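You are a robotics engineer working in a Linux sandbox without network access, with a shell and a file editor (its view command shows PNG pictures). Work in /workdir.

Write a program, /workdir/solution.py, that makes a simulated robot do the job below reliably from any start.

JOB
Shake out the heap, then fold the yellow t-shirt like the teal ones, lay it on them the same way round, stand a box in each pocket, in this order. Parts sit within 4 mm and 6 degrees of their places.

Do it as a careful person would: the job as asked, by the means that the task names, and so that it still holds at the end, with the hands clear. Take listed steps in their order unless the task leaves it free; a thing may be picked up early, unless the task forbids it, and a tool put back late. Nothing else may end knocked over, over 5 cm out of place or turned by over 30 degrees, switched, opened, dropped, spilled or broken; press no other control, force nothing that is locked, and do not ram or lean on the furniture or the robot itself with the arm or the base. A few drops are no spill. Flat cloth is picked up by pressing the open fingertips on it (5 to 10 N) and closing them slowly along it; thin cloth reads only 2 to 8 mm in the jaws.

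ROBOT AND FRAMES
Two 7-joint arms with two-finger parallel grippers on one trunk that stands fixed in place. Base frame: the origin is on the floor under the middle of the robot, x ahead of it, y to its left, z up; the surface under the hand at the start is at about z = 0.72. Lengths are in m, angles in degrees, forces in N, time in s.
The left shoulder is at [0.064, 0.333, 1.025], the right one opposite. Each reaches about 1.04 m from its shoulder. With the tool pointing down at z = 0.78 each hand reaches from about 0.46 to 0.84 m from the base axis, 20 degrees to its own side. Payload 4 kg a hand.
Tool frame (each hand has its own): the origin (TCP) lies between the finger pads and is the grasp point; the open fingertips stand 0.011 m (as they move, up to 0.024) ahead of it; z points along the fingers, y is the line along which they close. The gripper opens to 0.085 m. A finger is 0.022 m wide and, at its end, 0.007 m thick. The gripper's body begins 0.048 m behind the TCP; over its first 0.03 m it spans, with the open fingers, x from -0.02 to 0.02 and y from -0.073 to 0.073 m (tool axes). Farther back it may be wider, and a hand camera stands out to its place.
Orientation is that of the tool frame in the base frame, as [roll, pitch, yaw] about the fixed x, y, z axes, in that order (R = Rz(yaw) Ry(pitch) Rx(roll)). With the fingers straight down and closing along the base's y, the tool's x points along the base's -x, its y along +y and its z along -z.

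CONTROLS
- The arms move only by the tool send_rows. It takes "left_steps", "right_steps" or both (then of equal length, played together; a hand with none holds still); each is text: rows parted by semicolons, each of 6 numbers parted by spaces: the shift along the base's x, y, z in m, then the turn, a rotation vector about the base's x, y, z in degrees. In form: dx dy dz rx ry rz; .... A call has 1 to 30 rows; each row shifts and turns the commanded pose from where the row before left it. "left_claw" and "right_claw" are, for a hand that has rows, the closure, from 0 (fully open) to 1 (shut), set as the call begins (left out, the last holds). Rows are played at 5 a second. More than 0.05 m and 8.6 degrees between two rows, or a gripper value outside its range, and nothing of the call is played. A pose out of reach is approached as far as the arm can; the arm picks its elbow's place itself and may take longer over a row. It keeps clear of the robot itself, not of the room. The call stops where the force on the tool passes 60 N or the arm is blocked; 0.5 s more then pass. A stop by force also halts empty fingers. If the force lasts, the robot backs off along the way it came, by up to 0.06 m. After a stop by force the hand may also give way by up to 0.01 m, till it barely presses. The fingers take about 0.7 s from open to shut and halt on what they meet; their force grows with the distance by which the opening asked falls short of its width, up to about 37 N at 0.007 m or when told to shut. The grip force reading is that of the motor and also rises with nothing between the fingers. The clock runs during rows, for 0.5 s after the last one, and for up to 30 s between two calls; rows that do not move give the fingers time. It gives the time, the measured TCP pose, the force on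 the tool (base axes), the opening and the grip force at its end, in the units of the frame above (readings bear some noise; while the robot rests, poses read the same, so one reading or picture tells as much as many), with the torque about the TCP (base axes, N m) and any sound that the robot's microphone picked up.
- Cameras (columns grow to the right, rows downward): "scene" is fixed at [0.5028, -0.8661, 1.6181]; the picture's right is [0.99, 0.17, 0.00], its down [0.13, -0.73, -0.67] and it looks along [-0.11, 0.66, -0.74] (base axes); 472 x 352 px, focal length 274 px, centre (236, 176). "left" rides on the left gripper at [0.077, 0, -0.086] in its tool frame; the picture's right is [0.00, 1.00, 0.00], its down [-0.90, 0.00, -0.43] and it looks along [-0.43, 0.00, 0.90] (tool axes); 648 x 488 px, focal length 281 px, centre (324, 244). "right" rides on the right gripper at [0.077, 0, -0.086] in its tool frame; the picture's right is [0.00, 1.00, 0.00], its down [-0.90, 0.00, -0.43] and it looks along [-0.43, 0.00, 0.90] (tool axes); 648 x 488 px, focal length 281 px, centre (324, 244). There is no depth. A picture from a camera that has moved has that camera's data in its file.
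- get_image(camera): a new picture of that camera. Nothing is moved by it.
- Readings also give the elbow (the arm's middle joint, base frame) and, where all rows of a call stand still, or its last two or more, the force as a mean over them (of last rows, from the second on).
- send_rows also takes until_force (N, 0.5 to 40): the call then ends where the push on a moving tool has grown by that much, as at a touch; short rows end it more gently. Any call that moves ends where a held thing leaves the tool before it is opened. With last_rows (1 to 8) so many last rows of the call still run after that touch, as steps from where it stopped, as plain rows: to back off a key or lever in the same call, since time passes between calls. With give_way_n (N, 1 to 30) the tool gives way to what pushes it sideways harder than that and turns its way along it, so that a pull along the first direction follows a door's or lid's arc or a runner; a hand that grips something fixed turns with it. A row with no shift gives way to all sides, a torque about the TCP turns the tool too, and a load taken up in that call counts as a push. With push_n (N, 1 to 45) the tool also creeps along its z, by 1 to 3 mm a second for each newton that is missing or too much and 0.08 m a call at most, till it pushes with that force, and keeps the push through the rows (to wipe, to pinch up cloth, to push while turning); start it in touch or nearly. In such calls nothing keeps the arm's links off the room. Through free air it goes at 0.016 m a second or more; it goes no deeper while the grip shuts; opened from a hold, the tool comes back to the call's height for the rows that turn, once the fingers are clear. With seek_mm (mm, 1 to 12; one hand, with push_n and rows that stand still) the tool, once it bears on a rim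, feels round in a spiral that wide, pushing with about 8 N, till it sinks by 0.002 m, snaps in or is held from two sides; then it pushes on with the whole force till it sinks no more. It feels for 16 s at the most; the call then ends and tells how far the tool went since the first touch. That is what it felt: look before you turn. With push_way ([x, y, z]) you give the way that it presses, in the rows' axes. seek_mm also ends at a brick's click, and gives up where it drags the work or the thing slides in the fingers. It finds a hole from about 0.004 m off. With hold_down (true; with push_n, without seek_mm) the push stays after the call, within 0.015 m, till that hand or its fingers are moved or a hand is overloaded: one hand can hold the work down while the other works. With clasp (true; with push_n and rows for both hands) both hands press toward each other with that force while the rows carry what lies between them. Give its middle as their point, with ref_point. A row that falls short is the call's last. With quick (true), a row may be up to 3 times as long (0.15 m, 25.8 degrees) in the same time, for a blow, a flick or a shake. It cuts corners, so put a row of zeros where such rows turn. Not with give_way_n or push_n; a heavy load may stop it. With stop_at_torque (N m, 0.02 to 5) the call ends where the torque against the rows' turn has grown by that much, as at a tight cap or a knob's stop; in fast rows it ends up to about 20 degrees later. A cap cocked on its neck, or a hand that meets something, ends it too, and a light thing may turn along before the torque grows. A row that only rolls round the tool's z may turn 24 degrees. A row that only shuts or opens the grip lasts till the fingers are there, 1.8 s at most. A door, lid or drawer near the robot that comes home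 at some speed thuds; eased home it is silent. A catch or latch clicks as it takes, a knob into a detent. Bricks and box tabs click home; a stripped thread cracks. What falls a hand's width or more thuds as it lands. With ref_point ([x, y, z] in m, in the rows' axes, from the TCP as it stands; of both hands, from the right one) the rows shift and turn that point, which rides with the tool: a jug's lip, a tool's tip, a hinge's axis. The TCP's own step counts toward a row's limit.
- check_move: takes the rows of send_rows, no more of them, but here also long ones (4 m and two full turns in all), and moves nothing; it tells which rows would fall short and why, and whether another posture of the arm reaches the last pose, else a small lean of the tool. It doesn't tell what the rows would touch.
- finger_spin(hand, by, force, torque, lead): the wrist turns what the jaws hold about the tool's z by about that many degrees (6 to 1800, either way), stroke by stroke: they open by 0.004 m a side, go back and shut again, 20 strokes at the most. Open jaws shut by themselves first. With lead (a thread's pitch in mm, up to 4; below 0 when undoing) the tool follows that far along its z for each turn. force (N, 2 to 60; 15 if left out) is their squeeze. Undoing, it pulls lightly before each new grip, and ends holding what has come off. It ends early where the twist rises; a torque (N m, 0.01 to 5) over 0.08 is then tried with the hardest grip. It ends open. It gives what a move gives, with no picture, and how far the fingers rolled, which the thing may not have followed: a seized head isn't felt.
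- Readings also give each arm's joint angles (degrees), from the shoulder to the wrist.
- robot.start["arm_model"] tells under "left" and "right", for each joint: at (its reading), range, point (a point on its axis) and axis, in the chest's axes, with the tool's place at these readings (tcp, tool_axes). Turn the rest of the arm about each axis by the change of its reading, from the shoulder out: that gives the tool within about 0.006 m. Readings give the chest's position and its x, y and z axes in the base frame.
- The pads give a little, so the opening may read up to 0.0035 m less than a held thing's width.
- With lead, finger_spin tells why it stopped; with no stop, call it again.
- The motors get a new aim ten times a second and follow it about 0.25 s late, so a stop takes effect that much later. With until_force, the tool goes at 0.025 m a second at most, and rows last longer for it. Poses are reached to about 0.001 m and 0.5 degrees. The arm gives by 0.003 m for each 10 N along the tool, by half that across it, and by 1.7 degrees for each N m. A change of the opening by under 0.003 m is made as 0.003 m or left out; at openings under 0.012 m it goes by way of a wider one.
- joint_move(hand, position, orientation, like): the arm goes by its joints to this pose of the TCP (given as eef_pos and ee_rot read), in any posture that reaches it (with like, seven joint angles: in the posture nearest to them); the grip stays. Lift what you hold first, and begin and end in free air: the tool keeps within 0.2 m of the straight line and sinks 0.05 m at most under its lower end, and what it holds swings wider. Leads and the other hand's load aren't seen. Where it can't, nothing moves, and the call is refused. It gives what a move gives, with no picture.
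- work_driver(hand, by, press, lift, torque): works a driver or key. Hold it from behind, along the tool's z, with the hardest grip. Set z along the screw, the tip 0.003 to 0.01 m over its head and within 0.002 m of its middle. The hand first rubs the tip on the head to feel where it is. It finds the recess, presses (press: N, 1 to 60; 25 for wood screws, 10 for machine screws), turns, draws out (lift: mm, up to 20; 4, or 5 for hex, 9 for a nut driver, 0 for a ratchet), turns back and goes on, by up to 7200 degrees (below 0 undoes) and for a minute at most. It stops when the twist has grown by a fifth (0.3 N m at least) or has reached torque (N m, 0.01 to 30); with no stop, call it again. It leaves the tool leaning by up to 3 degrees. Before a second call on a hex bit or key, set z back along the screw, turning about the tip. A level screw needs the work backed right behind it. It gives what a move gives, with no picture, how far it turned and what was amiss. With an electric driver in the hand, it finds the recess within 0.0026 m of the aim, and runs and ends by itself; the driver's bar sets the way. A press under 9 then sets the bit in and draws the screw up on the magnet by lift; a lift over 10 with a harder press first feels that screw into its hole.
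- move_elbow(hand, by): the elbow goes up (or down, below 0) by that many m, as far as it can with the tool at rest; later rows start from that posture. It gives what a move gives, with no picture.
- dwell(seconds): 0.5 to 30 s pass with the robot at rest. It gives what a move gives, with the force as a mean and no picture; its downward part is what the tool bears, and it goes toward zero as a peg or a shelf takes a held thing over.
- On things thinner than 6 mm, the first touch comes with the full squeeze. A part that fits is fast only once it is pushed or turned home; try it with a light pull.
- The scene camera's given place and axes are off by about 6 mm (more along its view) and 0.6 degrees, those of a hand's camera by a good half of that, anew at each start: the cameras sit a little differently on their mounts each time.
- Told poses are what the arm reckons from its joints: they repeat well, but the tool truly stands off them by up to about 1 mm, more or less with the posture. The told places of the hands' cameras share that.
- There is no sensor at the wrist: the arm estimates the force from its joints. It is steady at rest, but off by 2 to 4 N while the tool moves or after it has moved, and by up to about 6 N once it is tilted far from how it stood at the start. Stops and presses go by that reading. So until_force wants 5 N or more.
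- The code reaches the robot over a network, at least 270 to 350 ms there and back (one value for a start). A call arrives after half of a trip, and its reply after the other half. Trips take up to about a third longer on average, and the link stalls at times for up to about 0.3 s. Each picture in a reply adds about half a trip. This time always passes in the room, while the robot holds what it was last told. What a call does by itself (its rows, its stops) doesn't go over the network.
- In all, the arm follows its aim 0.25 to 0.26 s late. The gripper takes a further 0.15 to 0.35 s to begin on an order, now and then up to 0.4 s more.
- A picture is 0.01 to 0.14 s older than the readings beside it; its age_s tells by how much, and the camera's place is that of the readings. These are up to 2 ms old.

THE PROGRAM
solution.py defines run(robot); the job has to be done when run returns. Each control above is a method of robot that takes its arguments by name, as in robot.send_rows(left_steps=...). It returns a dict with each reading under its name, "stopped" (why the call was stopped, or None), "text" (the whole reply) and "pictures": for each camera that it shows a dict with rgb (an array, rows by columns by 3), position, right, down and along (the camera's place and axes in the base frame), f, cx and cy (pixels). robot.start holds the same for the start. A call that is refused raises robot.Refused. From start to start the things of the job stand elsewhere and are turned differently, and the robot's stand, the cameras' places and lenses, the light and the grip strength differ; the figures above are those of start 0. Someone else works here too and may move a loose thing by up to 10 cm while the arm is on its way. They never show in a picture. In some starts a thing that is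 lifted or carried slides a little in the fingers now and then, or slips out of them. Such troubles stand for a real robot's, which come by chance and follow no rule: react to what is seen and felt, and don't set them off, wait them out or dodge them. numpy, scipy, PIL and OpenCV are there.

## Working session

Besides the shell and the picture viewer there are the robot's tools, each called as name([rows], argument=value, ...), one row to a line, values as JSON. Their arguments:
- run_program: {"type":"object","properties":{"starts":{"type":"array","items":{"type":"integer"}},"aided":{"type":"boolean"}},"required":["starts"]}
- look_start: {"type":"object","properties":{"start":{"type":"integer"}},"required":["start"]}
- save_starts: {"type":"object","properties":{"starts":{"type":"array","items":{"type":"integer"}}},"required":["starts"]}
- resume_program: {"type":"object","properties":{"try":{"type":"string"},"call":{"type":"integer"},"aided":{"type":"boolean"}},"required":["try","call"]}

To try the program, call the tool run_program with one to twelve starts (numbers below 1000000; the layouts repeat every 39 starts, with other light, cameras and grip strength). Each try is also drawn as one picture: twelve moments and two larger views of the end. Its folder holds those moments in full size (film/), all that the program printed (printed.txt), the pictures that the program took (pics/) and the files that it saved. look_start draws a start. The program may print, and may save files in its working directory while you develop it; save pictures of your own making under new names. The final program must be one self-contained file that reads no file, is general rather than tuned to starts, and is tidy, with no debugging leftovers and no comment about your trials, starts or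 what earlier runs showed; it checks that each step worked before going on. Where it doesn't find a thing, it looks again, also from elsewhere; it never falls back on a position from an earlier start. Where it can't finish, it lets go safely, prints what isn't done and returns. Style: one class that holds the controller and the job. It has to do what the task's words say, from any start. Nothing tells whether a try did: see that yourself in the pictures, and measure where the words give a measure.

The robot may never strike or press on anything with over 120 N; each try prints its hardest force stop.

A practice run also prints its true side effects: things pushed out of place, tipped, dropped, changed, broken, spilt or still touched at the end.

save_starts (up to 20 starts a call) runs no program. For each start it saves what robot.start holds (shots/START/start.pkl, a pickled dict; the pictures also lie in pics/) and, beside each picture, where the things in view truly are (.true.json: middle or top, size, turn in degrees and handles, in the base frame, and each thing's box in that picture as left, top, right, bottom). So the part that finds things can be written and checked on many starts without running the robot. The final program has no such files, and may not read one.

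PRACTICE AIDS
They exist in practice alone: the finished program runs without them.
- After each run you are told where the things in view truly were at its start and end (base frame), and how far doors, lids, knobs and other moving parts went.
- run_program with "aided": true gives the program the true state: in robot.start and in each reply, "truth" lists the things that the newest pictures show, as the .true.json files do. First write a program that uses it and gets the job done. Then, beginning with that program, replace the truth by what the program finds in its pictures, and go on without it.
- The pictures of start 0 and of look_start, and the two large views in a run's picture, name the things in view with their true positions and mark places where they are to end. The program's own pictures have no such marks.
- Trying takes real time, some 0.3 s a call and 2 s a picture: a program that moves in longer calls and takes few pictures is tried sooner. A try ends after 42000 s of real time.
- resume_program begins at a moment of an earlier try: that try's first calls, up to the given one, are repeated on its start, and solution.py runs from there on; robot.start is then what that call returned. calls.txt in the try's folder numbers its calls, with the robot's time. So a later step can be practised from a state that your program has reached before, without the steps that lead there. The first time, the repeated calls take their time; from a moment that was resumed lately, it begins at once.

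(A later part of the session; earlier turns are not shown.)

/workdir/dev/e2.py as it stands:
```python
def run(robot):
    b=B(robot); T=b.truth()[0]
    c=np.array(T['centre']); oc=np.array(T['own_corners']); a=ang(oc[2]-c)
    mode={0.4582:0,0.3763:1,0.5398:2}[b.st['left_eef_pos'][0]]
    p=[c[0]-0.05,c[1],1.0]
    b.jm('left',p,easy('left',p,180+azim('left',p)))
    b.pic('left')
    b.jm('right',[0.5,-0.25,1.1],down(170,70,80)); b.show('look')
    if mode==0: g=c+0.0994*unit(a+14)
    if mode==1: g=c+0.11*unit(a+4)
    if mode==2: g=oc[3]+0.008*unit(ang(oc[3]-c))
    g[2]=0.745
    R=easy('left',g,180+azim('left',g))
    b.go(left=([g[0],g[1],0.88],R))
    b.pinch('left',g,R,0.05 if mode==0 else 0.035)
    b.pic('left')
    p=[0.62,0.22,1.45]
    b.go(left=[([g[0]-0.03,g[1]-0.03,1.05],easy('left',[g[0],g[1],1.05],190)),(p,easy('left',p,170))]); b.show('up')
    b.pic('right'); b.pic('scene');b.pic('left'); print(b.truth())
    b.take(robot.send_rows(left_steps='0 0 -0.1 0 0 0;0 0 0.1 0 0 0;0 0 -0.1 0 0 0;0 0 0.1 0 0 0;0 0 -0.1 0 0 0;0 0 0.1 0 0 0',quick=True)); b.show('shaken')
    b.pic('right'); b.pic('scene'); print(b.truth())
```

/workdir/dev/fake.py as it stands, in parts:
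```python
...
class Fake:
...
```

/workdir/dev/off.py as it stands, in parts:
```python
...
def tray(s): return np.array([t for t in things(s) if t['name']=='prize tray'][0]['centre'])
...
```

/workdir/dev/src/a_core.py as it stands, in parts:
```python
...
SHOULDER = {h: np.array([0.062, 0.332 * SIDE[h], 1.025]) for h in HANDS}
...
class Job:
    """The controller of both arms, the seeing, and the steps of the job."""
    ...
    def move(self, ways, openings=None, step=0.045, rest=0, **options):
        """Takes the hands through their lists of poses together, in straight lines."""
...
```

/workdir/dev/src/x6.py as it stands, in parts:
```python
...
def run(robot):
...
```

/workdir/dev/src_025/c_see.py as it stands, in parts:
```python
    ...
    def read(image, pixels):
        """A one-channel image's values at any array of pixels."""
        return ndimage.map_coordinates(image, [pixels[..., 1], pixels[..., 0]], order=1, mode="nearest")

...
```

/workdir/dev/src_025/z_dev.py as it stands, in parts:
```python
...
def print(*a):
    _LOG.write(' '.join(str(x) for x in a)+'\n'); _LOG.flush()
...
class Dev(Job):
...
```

```bash
cd /workdir/dev; cat t9.py; cat fake.py | head -80; sed -n 1,60p ../runs/026_start0/log.txt | cut -c1-260; sed -n 36,48p ../runs/026_start0/calls.txt | cut -c1-250
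```

```text
from fake import *
import builtins
src=''.join(open('/workdir/dev/src/'+p).read() for p in ('a_core.py','b_cloth.py','c_see.py','d_boxes.py','z_dev.py',sys.argv[2] if len(sys.argv)>2 else 'x6.py')).replace("_LOG=open('log.txt','w')","_LOG=open('/tmp/log.txt','w')")
for s in map(int,sys.argv[1].split(',')):
    m=types.ModuleType('m'); exec(compile(src,'src','exec'),m.__dict__); r=Fake(s); r.J=m.Job(r); t=tray(s)
    def fp(J,*a): J.collar=m.X; J.pile=np.array([t[0]+.057,t[1],m.PILE_TOP])
    m.Job.find_pile=fp; m.Job.calibrate=lambda J:0; m.Job.picture=lambda J,c:0; m.Job.see_shirt=lambda J:0; m.Dev.note=lambda *a:0; m.Job.stand=lambda J,ps:J.move({h:[p] for h,p in ps.items()},dict.fromkeys(ps,.085))
    def pr(*a):
        if a[0]=='--': r.tag=a[1]
        elif a[0]!='real': print(*a)
    m.print=pr; m.run(r); d={}
    for b in r.bad: d.setdefault(b[:2],[]).append(b[2:])
    print(s,t[:2],*[(k,len(v),v[len(v)//2]) for k,v in d.items()],sep='\n   ')
from off import *
import pickle
from scipy.spatial.transform import Rotation as Rot
class Fake:
    class Refused(Exception): pass
    def __init__(s,n): s.start={k:v for k,v in pickle.load(open(f'/workdir/shots/{n}/start.pkl','rb')).items() if k!='pictures'}; s.o=dict(s.start); s.o['stopped']=None; s.bad=[]; s.rows=0; s.tag=''
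    def joint_move(s,hand,position,orientation,like):
        s.o[hand+'_eef_pos']=position; s.o[hand+'_ee_rot']=orientation; return dict(s.o)
    def get_image(s,camera): return {'pictures':{camera:None}}
    def send_rows(s,**a):
        for h in('left','right'):
            if h+'_steps' not in a: continue
            R=Rot.from_euler('xyz',s.o[h+'_ee_rot'],degrees=True); p=np.array(s.o[h+'_eef_pos']); rows=np.array([[float(v) for v in r.split()] for r in a[h+'_steps'].split(';')])
            assert len(rows)<=30
            if 'until_force' in a: rows=rows[:2]
            for r in rows:
                k=3 if a.get('quick') else 1
                assert np.linalg.norm(r[:3])<=0.05*k and np.linalg.norm(r[3:])<=8.6*k,r
                p=p+r[:3]; R=Rot.from_rotvec(r[3:],degrees=True)*R
                d,b,ro=s.J.posture(h,p,R.as_matrix())
                if d>0.728 or d<0.245 or b>118 or abs(ro)>172: s.bad.append((s.tag,h,np.round(p,2).tolist(),round(float(d),3),int(b),int(ro)))
            s.o[h+'_eef_pos']=p; s.o[h+'_ee_rot']=R.as_euler('xyz',degrees=True)
            if h+'_claw' in a: s.o[h+'_finger_gap']=max(0.003,0.085*(1-a[h+'_claw']))
        s.rows+=len(rows); s.o['time']=s.rows*0.2
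        return dict(s.o)
def shape(J,poly,o,up):
    ac=np.cross([0,0,1.],up); P=np.array([o+u*ac+v*up for u,v in poly]); out=J.resampled(np.vstack([np.linspace(a,b,60) for a,b in zip(P,np.roll(P,-1,0))]),0.002)
    return NS(outline=out,points=out,centre=out.mean(0)),NS(origin=o,up=up,across=ac,ends=[o+0.16*ac,o-0.16*ac])
real 1798844687.156429
#4 t=17 pile [ 0.512 -0.327  0.766] 0.8 0.213 0.176
#12 t=31 calib [  0.2963  -0.3307   0.7445 -89.8026] [ 0.0008 -0.0005 -0.0008  0.001   0.0039 -0.0046 -0.001 ] 0.92
reset left [-24.  30. -62.  84.  22.  71.  53.]
#26 t=61 views
-- hem
#28 t=71 press | l [336, 264, 743, -90, 0, 0] F[-2, 0, 0] gap 0.0347 j[4, -22, -81, 7] | r [336, -18, 744, 90, 0, 0] F[2, -1, -2] gap 0.0347 j[-1, 1, -140, 25]
#30 t=74 pinched | l [335, 264, 756, -90, 0, 0] F[-2, 1, -1] gap 0.0000 j[6, -21, -82, 10] | r [336, -18, 756, 90, 0, 0] F[2, 0, -2] gap 0.0000 j[-1, 1, -140, 27]
#32 t=82 hanging | l [271, 264, 1214, -90, 15, 9] F[0, 0, 0] gap 0.0000 j[12, 4, -114, 92] | r [276, -18, 1216, 90, -3, 12] F[0, -2, 0] gap 0.0000 j[-4, -5, -141, 92]
-- side1
#38 t=104 press | l [638, 308, 743, -180, 0, 0] F[-1, 0, 0] gap 0.0353 j[29, -31, 19, 52] | r [345, 266, 744, 180, 0, 0] F[0, 0, -2] gap 0.0347 j[13, -13, -58, 63]
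#40 t=107 pinched | l [638, 306, 755, -180, 0, 0] F[-2, 0, 0] gap 0.0000 j[29, -30, 19, 54] | r [345, 266, 756, 180, 0, 0] F[0, 0, -2] gap 0.0000 j[13, -13, -58, 64]
  #44 !! ['right hand out of reach, approached as far as the arm can']  [45, 77, 32, 33, 8, 94, -30] [1, 33, -43, 124, -22, 8, -14]
reset right [  1.  33. -43. 124. -22.   8. -14.]
-- side-1
#49 t=132 press | l [345, -20, 744, 180, 0, 0] F[-1, 0, 1] gap 0.0347 j[20, -27, -26, 33] | r [639, -61, 743, -150, 0, 0] F[1, -1, -2] gap 0.0356 j[-16, 17, -4, 59]
#51 t=135 pinched | l [345, -21, 755, 180, 0, 0] F[-1, 0, 0] gap 0.0000 j[21, -26, -27, 35] | r [639, -62, 756, -150, 0, 0] F[0, 0, -3] gap 0.0000 j[-16, 17, -4, 60]
reset left [-30. -12. -61.  90.   1.  77. -32.]
-- half
#59 t=163 press | l [709, 203, 745, -90, 0, 6] F[-2, 1, 0] gap 0.0347 j[3, -9, -94, 60] | r [715, 51, 748, 60, 3, 15] F[1, 0, -2] gap 0.0353 j[16, -30, -135, 62]
#61 t=166 pinched | l [709, 203, 757, -90, 0, 6] F[-1, 1, 0] gap 0.0000 j[3, -9, -94, 62] | r [714, 50, 759, 60, 3, 15] F[1, 0, -2] gap 0.0000 j[16, -29, -135, 63]
#62 t=170 half | l [343, 205, 766, -90, 9, 3] F[-2, 0, 1] gap 0.0000 j[0, -15, -100, -2] | r [339, 51, 767, 120, -18, -6] F[4, 0, -3] gap 0.0000 j[23, -2, -123, 14]
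#65 t=177 packet [0.428 0.123 0.72 ] -180 L=0.222 W=0.190 filled=1.00 print=1.000
-- spin
#68 t=184 spin [-1.8, 0.2, -0.6]
-- lay
#72 t=198 packet [0.428 0.003 0.72 ] 0 L=0.222 W=0.190 filled=1.00 print=1.000
#73 t=204 press | l [485, 76, 746, -90, 0, 6] F[-1, 1, 1] gap 0.0399 j[-21, 20, -134, 33] | r [485, -70, 746, 90, 0, 6] F[1, -1, 0] gap 0.0399 j[25, -40, -85, 38]
#75 t=207 pinched | l [485, 76, 759, -90, 0, 6] F[-2, 0, 0] gap 0.0000 j[-22, 19, -134, 34] | r [486, -69, 758, 90, 0, 6] F[0, 0, -2] gap 0.0000 j[26, -39, -86, 40]
#77 t=216 laid | l [546, -254, 808, -89, 21, 6] F[-2, 2, 0] gap 0.0000 j[-14, 33, -161, 55] | r [548, -399, 808, 91, -21, 6] F[1, 0, -1] gap 0.0000 j[22, -69, -10, 26]
-- drag pile
reset right [ -6.  16.  66.  92. -30.  77.  76.]
#85 t=244 press | l [418, -252, 787, 135, 0, 0] F[-2, 1, 1] gap 0.0347 j[-17, 16, -20, 72]
  #86 !! [] stopped in row 1 (left hand): the held thing left the tool; the commanded pose is now the  [53, 67, -17, 42, 16, 72, -20] [-64, 10, -10, 91, -12, 70, 58]
#87 t=248 pinched | l [418, -253, 798, 135, 0, 0] F[-1, 0, 0] gap 0.0000 j[-17, 16, -20, 74]
-- drag sleeve
#94 t=274 press | l [645, -55, 744, 100, 0, 0] F[0, 1, 0] gap 0.0356 j[-37, 37, 35, 76]
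#96 t=277 pinched | l [644, -56, 756, 100, 0, 0] F[0, 0, 0] gap 0.0000 j[-37, 37, 35, 77]
reset left [-33. -13. -62.  90.  -0.  77. -30.]
-- drag near
#104 t=307 press | l [338, 31, 744, -160, 0, 0] F[-1, -1, 1] gap 0.0347 j[-9, 15, -81, 26]
#106 t=310 pinched | l [337, 31, 756, -160, 0, 0] F[-2, 0, 0] gap 0.0000 j[-10, 14, -80, 28]
-- diag
#113 t=338 press | l [512, 349, 745, -118, 0, 0] F[-1, 0, 0] gap 0.0353 j[-9, 12, -70, 31] | r [339, 8, 744, 78, 0, 0] F[0, 0, -1] gap 0.0347 j[-2, 4, -156, 29]
#115 t=341 pinched | l [511, 350, 756, -118, 0, 0] F[0, 0, -1] gap 0.0000 j[-10, 12, -70, 33] | r [338, 8, 756, 78, 0, 0] F[2, 0, -3] gap 0.0000 j[-2, 3, -155, 30]
#117 t=347 hanging | l [276, 310, 1144, -90, 3, 0] F[-1, 0, 0] gap 0.0000 j[-8, -2, -91, 91] | r [278, -64, 1144, 105, 0, 0] F[1, 0, -2] gap 0.0000 j[-14, 1, -127, 92]
-- far side1
#124 t=370 press | l [664, 344, 744, 180, 0, 0] F[-2, 0, 0] gap 0.0353 j[-9, 9, -4, 52] | r [379, 267, 744, 180, 0, 0] F[2, 0, -1] gap 0.0347 j[-17, 17, -69, 67]
#126 t=373 pinched | l [664, 344, 756, 180, 0, 0] F[-1, 0, 0] gap 0.0000 j[-9, 9, -4, 54] | r [379, 266, 755, 180, 0, 0] F[2, -1, -3] gap 0.0000 j[-17, 17, -69, 68]
reset right [ -88.   18. -108.  105.   24.   66.  -25.]
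-- far side-1
#135 t=402 press | l [380, -23, 743, -180, 0, 0] F[-2, 0, 0] gap 0.0347 j[4, -5, -43, 33] | r [664, -97, 744, -135, 0, 3] F[0, -1, -1] gap 0.0356 j[-20, 21, 13, 66]
#137 t=405 pinched | l [380, -22, 755, -180, 0, 0] F[-1, -1, -1] gap 0.0000 j[4, -5, -43, 35] | r [664, -98, 756, -135, 0, 3] F[1, -1, -2] gap 0.0000 j[-20, 21, 13, 67]
reset left [-45. -20. -63.  90. -11.  78. -19.]
-- far half
#145 t=435 press | l [744, 202, 745, -90, 0, 6] F[-2, 0, 1] gap 0.0347 j[4, -11, -94, 69] | r [745, 48, 749, 45, 3, 24] F[2, 1, -2] gap 0.0353 j[9, -28, -144, 42]
#147 t=438 pinched | l [744, 203, 756, -90, 0, 6] F[-2, 0, 1] gap 0.0000 j[4, -10, -94, 70] | r [745, 48, 762, 45, 3, 24] F[0, 0, -2] gap 0.0000 j[9, -28, -145, 44]
#148 t=443 half | l [375, 204, 767, -90, 15, 3] F[-1, 0, 0] gap 0.0000 j[2, -15, -99, -9] | r [375, 52, 768, 135, -18, -9] F[1, 0, -2] gap 0.0000 j[17, 12, -117, 10]
#151 t=452 packet [0.463 0.123 0.72 ] -180 L=0.222 W=0.190 filled=1.00 print=1.000
#152 t=453 end
36 96.0 s send_rows
37 101.4 s send_rows
38 103.7 s send_rows
39 105.4 s send_rows
40 106.7 s send_rows
41 110.5 s send_rows
42 112.1 s send_rows
43 113.8 s send_rows
44 115.4 s send_rows
45 119.2 s joint_move
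46 123.0 s send_rows
47 124.2 s send_rows
48 129.5 s send_rows
```

```bash
cd /workdir/dev; cat > t10.py <<'EOF'
# offline air run with arm-arm clearance and shoulder angle per call
from fake import *
import builtins
xf=sys.argv[2] if len(sys.argv)>2 else 'x6.py'; lim=float(sys.argv[3]) if len(sys.argv)>3 else .16
src=''.join(open('/workdir/dev/src/'+p).read() for p in ('a_core.py','b_cloth.py','c_see.py','d_boxes.py','z_dev.py',xf)).replace("_LOG=open('log.txt','w')","_LOG=open('/tmp/log.txt','w')")
def chain(m,h,p,R):
    S=m.SHOULDER[h]; W=p-m.WRIST*R[:,2]; a=W-S; d=np.linalg.norm(a); o=a/d; up=m.Z-o*o[2]; up/=np.linalg.norm(up); d=min(d,.735)
    f=(m.UPPER_ARM**2-m.FOREARM**2+d*d)/2/d; E=S+o*f+up*np.sqrt(max(m.UPPER_ARM**2-f*f,0))
    hz=o*[1,1,0]; hz/=np.linalg.norm(hz)
    return np.vstack([np.linspace(S,E,12),np.linspace(E,W,12),np.linspace(W,p-.06*R[:,2],12)]),np.degrees(np.arctan2((E-S)@hz,(E-S)[2]))
class F2(Fake):
    def send_rows(s,**a):
        T={}
        for h in('left','right'):
            R=Rot.from_euler('xyz',s.o[h+'_ee_rot'],degrees=True); p=np.array(s.o[h+'_eef_pos']); T[h]=[]
            n=len((a.get('left_steps') or a['right_steps']).split(';'))
            rows=np.array([[float(v) for v in r.split()] for r in a[h+'_steps'].split(';')]) if h+'_steps' in a else np.zeros((n,6))
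            if 'until_force' in a: rows=rows[:2]
            for r in rows: p=p+r[:3]; R=Rot.from_rotvec(r[3:],degrees=True)*R; T[h].append(chain(s.m,h,p,R.as_matrix()))
        D=[np.linalg.norm(l[0][:,None]-r[0][None],axis=-1) for l,r in zip(T['left'],T['right'])]; k=int(np.argmin([d.min() for d in D])); i,j=np.unravel_index(D[k].argmin(),D[k].shape)
        import inspect; fn=[f.function for f in inspect.stack() if f.filename=='src' and f.function not in('send','move','go','f','<lambda>','step','run','<dictcomp>')]
        j2={h:min(t[1] for t in T[h]) for h in T if h+'_steps' in a}
        if D[k].min()<lim: s.cl.append('%s %s row %d/%d clear %.3f L%s R%s'%(s.tag,'/'.join(fn[::-1]),k+1,len(D),D[k].min(),'ufh'[i//12],'ufh'[j//12]))
        for h in j2:
            if j2[h]<8: s.j2.append((s.tag,fn[0] if fn else '',h[0],int(j2[h])))
        return Fake.send_rows(s,**a)
for s in map(int,sys.argv[1].split(',')):
    m=types.ModuleType('m'); exec(compile(src,'src','exec'),m.__dict__); r=F2(s); r.m=m; r.cl=[]; r.j2=[]; r.J=m.Job(r); t=tray(s)
    def fp(J,*a): J.collar=m.X; J.pile=np.array([t[0]+.052,t[1],m.PILE_TOP])
    m.Job.find_pile=fp; m.Job.calibrate=lambda J,*a:0; m.Job.calibrate_left=lambda J,*a:0; m.Job.picture=lambda J,c:0; m.Job.see_shirt=lambda J:0; m.Dev.note=lambda *a:0; m.Job.stand=lambda J,ps:J.move({h:[p] for h,p in ps.items()},dict.fromkeys(ps,.085))
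    def pr(*a):
        if a[0]=='--': r.tag=a[1]
        elif a[0]!='real': print(*a)
    m.print=pr; m.run(r); d={}
    for b in r.bad: d.setdefault(b[:2],[]).append(b[2:])
    print(s,t[:2],*[(k,len(v),v[len(v)//2]) for k,v in d.items()],*r.cl,sep='\n   '); print('   j2',len(r.j2),sorted(r.j2,key=lambda q:q[-1])[:4])
EOF
python3 t10.py 0,1,11,24,21 x6.py .15
```

```text
0
   [ 0.46 -0.33]
   side1 fold_side/pinch row 5/7 clear 0.144 Lu Rf
   side1 fold_side/pinch/jaws row 1/1 clear 0.147 Lu Rf
   side1 fold_side/pinch row 1/2 clear 0.143 Lu Rf
   far side1 fold_side/carry row 9/10 clear 0.132 Lf Rf
   far side1 fold_side/release/jaws row 1/1 clear 0.143 Lf Rf
   far side1 fold_side/release row 1/3 clear 0.148 Lf Rf
   far side-1 fold_side/carry row 22/22 clear 0.141 Lf Rf
   far side-1 fold_side/release/jaws row 1/1 clear 0.141 Lf Rf
   far side-1 fold_side/release row 1/3 clear 0.139 Lf Rf
   j2 88 [('hem', 'carry', 'l', -23), ('hem', 'shake', 'l', -23), ('hem', 'carry', 'l', -18), ('diag', 'shake', 'l', -18)]
1
   [ 0.56 -0.28]
   side1 fold_side row 16/16 clear 0.137 Lu Rf
   side1 fold_side/pinch row 5/7 clear 0.104 Lu Rf
   side1 fold_side/pinch/jaws row 1/1 clear 0.109 Lu Rf
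   side1 fold_side/pinch row 1/2 clear 0.103 Lu Rf
   side1 fold_side/carry row 1/9 clear 0.122 Lu Rf
   side1 fold_side/release/jaws row 1/1 clear 0.139 Lf Rf
   side1 fold_side/release row 3/3 clear 0.134 Lf Rf
   side1 fold_side row 3/13 clear 0.124 Lf Rh
   far side1 fold_side row 16/16 clear 0.126 Lu Rf
   far side1 fold_side/pinch row 5/7 clear 0.099 Lu Rf
   far side1 fold_side/pinch/jaws row 1/1 clear 0.105 Lu Rf
   far side1 fold_side/pinch row 1/2 clear 0.098 Lu Rf
   far side1 fold_side/carry row 1/11 clear 0.114 Lu Rf
   far side1 fold_side/release/jaws row 1/1 clear 0.121 Lf Rf
   far side1 fold_side/release row 3/3 clear 0.114 Lf Rf
   far side1 fold_side row 2/13 clear 0.107 Lf Rh
   far side-1 fold_side/carry row 10/10 clear 0.145 Lh Rh
   far side-1 fold_side/release/jaws row 1/1 clear 0.145 Lh Rh
   far side-1 fold_side/release row 1/3 clear 0.140 Lh Rh
   j2 46 [('hem', 'shake', 'l', -15), ('hem', 'carry', 'l', -14), ('', 'look', 'l', -12), ('hem', 'carry', 'l', -10)]
11
   [ 0.61 -0.23]
   side1 fold_side row 16/16 clear 0.112 Lu Rf
   side1 fold_side/pinch row 5/7 clear 0.080 Lu Rf
   side1 fold_side/pinch/jaws row 1/1 clear 0.086 Lu Rf
   side1 fold_side/pinch row 1/2 clear 0.078 Lu Rf
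   side1 fold_side/carry row 1/11 clear 0.079 Lu Rf
   side1 fold_side/release/jaws row 1/1 clear 0.118 Lf Rf
   side1 fold_side/release row 3/3 clear 0.107 Lf Rh
   side1 fold_side row 3/13 clear 0.095 Lf Rh
   side-1 fold_side/pinch row 5/7 clear 0.145 Lf Rf
   side-1 fold_side/pinch/jaws row 1/1 clear 0.146 Lf Rf
   side-1 fold_side/pinch row 1/2 clear 0.145 Lf Rf
   side-1 fold_side/carry row 7/9 clear 0.136 Lh Rf
   far side1 fold_side row 16/16 clear 0.128 Lu Rf
   far side1 fold_side/pinch row 5/7 clear 0.101 Lu Rf
   far side1 fold_side/pinch/jaws row 1/1 clear 0.106 Lu Rf
   far side1 fold_side/pinch row 1/2 clear 0.100 Lu Rf
   far side1 fold_side/carry row 14/14 clear 0.088 Lf Rf
   far side1 fold_side/release/jaws row 1/1 clear 0.088 Lf Rf
   far side1 fold_side/release row 3/3 clear 0.079 Lf Rf
   far side1 fold_side row 2/12 clear 0.069 Lf Rh
   far side-1 fold_side/carry row 9/9 clear 0.128 Lh Rh
   far side-1 fold_side/release/jaws row 1/1 clear 0.128 Lh Rh
   far side-1 fold_side/release row 3/3 clear 0.120 Lh Rh
   far half fold_half/pinch row 19/23 clear 0.149 Lh Rh
   far half fold_half/pinch/jaws row 1/1 clear 0.149 Lh Rh
   far half fold_half/pinch row 1/2 clear 0.149 Lh Rh
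   j2 44 [('', 'look', 'l', -11), ('hem', 'shake', 'l', -7), ('hem', 'carry', 'l', -6), ('hem', 'carry', 'l', -2)]
24
   [ 0.56 -0.38]
   side1 fold_side/carry row 8/9 clear 0.146 Lf Rf
   side1 fold_side/release/jaws row 1/1 clear 0.148 Lf Rf
   side1 fold_side/release row 3/3 clear 0.141 Lf Rh
   side1 fold_side row 3/13 clear 0.132 Lf Rh
   far side1 fold_side/carry row 9/9 clear 0.141 Lf Rf
   far side1 fold_side/release/jaws row 1/1 clear 0.141 Lf Rf
   far side1 fold_side/release row 3/3 clear 0.134 Lf Rf
   far side1 fold_side row 2/13 clear 0.130 Lf Rh
   far side-1 fold_side/carry row 11/15 clear 0.144 Lf Rf
   far side-1 fold_side/release row 3/3 clear 0.141 Lh Rf
   j2 44 [('', 'look', 'l', -12), ('hem', 'carry', 'l', -10), ('hem', 'shake', 'l', -10), ('diag', 'carry', 'l', -7)]
21
   [ 0.46 -0.58]
   side-1 fold_side/pinch row 5/7 clear 0.141 Lf Ru
   side-1 fold_side/pinch/jaws row 1/1 clear 0.145 Lf Ru
   side-1 fold_side/pinch row 1/2 clear 0.141 Lf Ru
   side-1 fold_side/carry row 1/16 clear 0.146 Lf Ru
   far side1 fold_side/carry row 10/10 clear 0.141 Lf Rf
   far side1 fold_side/release/jaws row 1/1 clear 0.141 Lf Rf
   far side1 fold_side/release row 1/3 clear 0.141 Lf Rf
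   far side1 fold_side row 1/13 clear 0.142 Lf Rh
   far side-1 fold_side/pinch row 5/7 clear 0.147 Lf Ru
   far side-1 fold_side/pinch/jaws row 1/1 clear 0.150 Lf Ru
   far side-1 fold_side/pinch row 1/2 clear 0.146 Lf Ru
   far side-1 fold_side/carry row 22/22 clear 0.137 Lf Rf
   far side-1 fold_side/release/jaws row 1/1 clear 0.137 Lf Rf
   far side-1 fold_side/release row 1/3 clear 0.140 Lf Rf
   j2 37 [('hem', 'carry', 'r', -24), ('hem', 'shake', 'r', -24), ('hem', 'carry', 'r', -19), ('diag', 'shake', 'r', -18)]
```

```bash
cd /workdir/runs; for s in 11 32 2 1 24 4; do echo "== $s"; grep -A4 -E "^-- (far )?side1" 026_start$s/log.txt | grep -E "press|pinched|!!" | cut -c1-200; done; cd ../dev; python3 - <<'EOF'
import sys; sys.argv=['x']
EOF
```

```text
== 11
  #37 !! ['left hand out of reach, approached as far as the arm can']  [-5, 65, -2, 36, 2, 78, 4] [74, 76, 3, 34, 36, 63, -88]
#37 t=100 press | l [752, 384, 837, -180, 0, -1] F[0, 0, -2] gap 0.0352 j[-2, 2, 4, 78] | r [446, 344, 767, -180, 0, -36] F[1, -1, -2] gap 0.0352 j[3, 36, -88, 63]
  #39 !! ['right hand out of reach, approached as far as the arm can']  [-5, 64, -2, 35, 2, 80, 4] [74, 76, 3, 34, 36, 63, -88]
#39 t=103 pinched | l [751, 384, 850, 180, 0, -1] F[1, 1, -2] gap 0.0000 j[-2, 2, 4, 80] | r [446, 344, 768, -180, 0, -36] F[1, 0, -2] gap 0.0000 j[3, 36, -88, 63]
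#122 t=352 press | l [776, 422, 744, -180, 0, -3] F[1, 0, 0] gap 0.0356 j[-22, 22, 0, 72] | r [477, 345, 745, -180, 0, -45] F[2, -1, -1] gap 0.0356 j[14, 35, -93, 58]
#124 t=354 pinched | l [776, 421, 756, -180, 0, -3] F[2, -1, 0] gap 0.0000 j[-22, 22, 0, 73] | r [477, 345, 757, -180, 0, -45] F[0, -2, -2] gap 0.0000 j[14, 35, -92, 59]
  #128 !! ['right hand out of reach, approached as far as the arm can']  [29, 74, -2, 34, 43, 77, -35] [6, 47, -42, 91, 12, 28, -43]
== 32
#37 t=100 press | l [703, 411, 743, 180, 0, 0] F[0, 0, 2] gap 0.0356 j[-6, 6, 4, 60] | r [401, 368, 747, -165, 0, -24] F[0, -1, 0] gap 0.0344 j[-10, 35, -70, 60]
#39 t=103 pinched | l [703, 411, 756, 180, 0, 0] F[1, 1, 1] gap 0.0000 j[-6, 6, 4, 61] | r [401, 369, 760, -165, 0, -24] F[-1, 0, -2] gap 0.0000 j[-10, 34, -70, 61]
  #43 !! ['right hand out of reach, approached as far as the arm can']  [32, 76, 17, 33, 25, 90, -28] [12, 56, -51, 97, 40, 16, -82]
#122 t=358 press | l [728, 448, 743, -180, 0, 0] F[0, 0, 4] gap 0.0349 j[-4, 3, 9, 66] | r [435, 368, 746, -165, 0, -27] F[0, 0, 1] gap 0.0349 j[3, 23, -66, 56]
#124 t=361 pinched | l [729, 448, 755, -180, 0, 0] F[0, 1, 1] gap 0.0000 j[-4, 3, 9, 68] | r [436, 368, 759, -165, 0, -27] F[0, 0, -1] gap 0.0000 j[3, 23, -66, 57]
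  #128 !! ['right hand out of reach, approached as far as the arm can']  [31, 74, 9, 35, 30, 84, -31] [12, 61, -51, 91, 32, 17, -72]
== 2
#37 t=104 press | l [644, 507, 743, -180, 0, 0] F[-1, 0, 0] gap 0.0348 j[-22, 23, 2, 56] | r [344, 459, 748, -135, -3, -30] F[1, 0, 0] gap 0.0351 j[-27, 52, -54, 45]
#39 t=107 pinched | l [644, 507, 756, -180, 0, 0] F[-1, 0, 0] gap 0.0000 j[-22, 23, 3, 57] | r [343, 458, 759, -135, -3, -30] F[0, 0, 0] gap 0.0000 j[-28, 52, -54, 46]
#47 t=132 press | l [350, 180, 744, -180, 0, 0] F[0, -1, 1] gap 0.0356 j[3, -7, -20, 13] | r [636, 138, 747, 180, 0, -21] F[1, 0, -1] gap 0.0351 j[-34, 58, -73, 57]
#122 t=377 press | l [669, 545, 745, -180, 0, 0] F[-2, -1, 1] gap 0.0351 j[15, -15, 28, 60] | r [376, 459, 746, -135, 0, -33] F[0, 2, 0] gap 0.0356 j[-33, 62, -54, 48]
#124 t=380 pinched | l [669, 545, 756, -180, 0, 0] F[1, 0, -1] gap 0.0000 j[15, -15, 27, 61] | r [376, 458, 758, -135, 0, -33] F[2, 2, 0] gap 0.0000 j[-33, 61, -54, 49]
  #128 !! ['right hand out of reach, approached as far as the arm can']  [32, 69, 21, 52, 22, 79, -29] [20, 91, -94, 83, 102, 53, -140]
== 1
#37 t=98 press | l [709, 353, 744, -180, 0, 0] F[1, -1, -1] gap 0.0351 j[-10, 10, -3, 61] | r [411, 314, 746, -180, 0, -12] F[1, 1, 0] gap 0.0351 j[0, 12, -70, 68]
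#39 t=101 pinched | l [709, 354, 756, -180, 0, 0] F[1, 1, -1] gap 0.0000 j[-10, 10, -3, 62] | r [412, 314, 758, -180, 0, -12] F[-1, 1, -2] gap 0.0000 j[0, 12, -70, 68]
#121 t=360 press | l [734, 391, 743, 180, 0, 0] F[0, 1, -1] gap 0.0348 j[-23, 24, -5, 68] | r [444, 314, 746, -180, 0, -18] F[0, 0, 2] gap 0.0348 j[8, 10, -69, 66]
#123 t=363 pinched | l [734, 392, 755, -180, 0, 0] F[1, 0, -1] gap 0.0000 j[-23, 24, -6, 69] | r [444, 314, 758, -180, 0, -18] F[0, 2, 1] gap 0.0000 j[8, 10, -69, 66]
#131 t=384 press | l [450, 26, 744, -180, 0, 0] F[0, 1, 0] gap 0.0351 j[-10, 12, -48, 36] | r [730, -51, 746, -180, 0, -15] F[-1, 1, 1] gap 0.0357 j[-16, 28, -40, 49]
== 24
#37 t=99 press | l [705, 260, 744, 180, 0, 0] F[0, 0, 1] gap 0.0352 j[-18, 18, -16, 61] | r [412, 220, 744, 180, 0, 0] F[2, -1, 4] gap 0.0349 j[1, -1, -57, 61]
#39 t=102 pinched | l [705, 260, 756, 180, 0, 0] F[0, 1, -1] gap 0.0000 j[-18, 18, -16, 62] | r [411, 220, 754, 180, 0, 0] F[0, -2, 1] gap 0.0000 j[1, -1, -57, 62]
#47 t=126 press | l [411, -69, 744, -180, 0, 0] F[1, -1, 0] gap 0.0355 j[-8, 9, -56, 41] | r [703, -108, 745, -180, 0, -3] F[0, -1, 2] gap 0.0352 j[-27, 30, -33, 64]
#119 t=344 press | l [730, 298, 744, -180, 0, 0] F[0, -1, 0] gap 0.0352 j[-34, 35, -18, 69] | r [446, 220, 744, 180, 0, 0] F[1, -2, 3] gap 0.0349 j[-6, 6, -58, 64]
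#121 t=347 pinched | l [731, 297, 756, -180, 0, 0] F[-2, 0, -1] gap 0.0000 j[-34, 34, -18, 70] | r [446, 220, 756, 180, 0, 0] F[0, -2, 0] gap 0.0000 j[-6, 6, -58, 66]
  #125 !! ['right hand out of reach, approached as far as the arm can']  [38, 75, -12, 33, 55, 82, -47] [-12, 43, -48, 111, 4, 19, -26]
== 4
#37 t=99 press | l [658, 384, 744, -180, 0, 0] F[1, -2, -2] gap 0.0348 j[-20, 22, -9, 53] | r [358, 344, 746, -180, 0, -18] F[-1, -1, -1] gap 0.0348 j[-6, 26, -82, 67]
#39 t=102 pinched | l [658, 383, 756, -180, 0, 0] F[1, -2, -1] gap 0.0000 j[-20, 22, -9, 54] | r [358, 344, 759, -180, 0, -18] F[-2, -1, -2] gap 0.0000 j[-6, 25, -82, 68]
#47 t=125 press | l [365, 55, 744, 180, 0, 0] F[0, -2, -1] gap 0.0356 j[-2, 4, -45, 24] | r [657, 15, 744, -180, 0, -3] F[0, 0, -1] gap 0.0348 j[-38, 41, -48, 69]
#121 t=361 press | l [684, 420, 745, 180, 0, 0] F[0, -2, 1] gap 0.0356 j[-5, 6, 5, 57] | r [391, 344, 747, 180, 0, -24] F[0, -1, -2] gap 0.0348 j[2, 22, -81, 66]
#123 t=364 pinched | l [684, 421, 757, 180, 0, 0] F[0, -1, 0] gap 0.0000 j[-5, 6, 5, 58] | r [391, 344, 759, -180, 0, -24] F[-1, 0, -4] gap 0.0000 j[2, 22, -81, 66]
  #127 !! [] stopped in row 1 (left hand): the arm was blocked (arm near the other arm); the commanded  [35, 77, 16, 28, 22, 94, -30] [19, 60, -42, 100, 12, -1, -47]
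```

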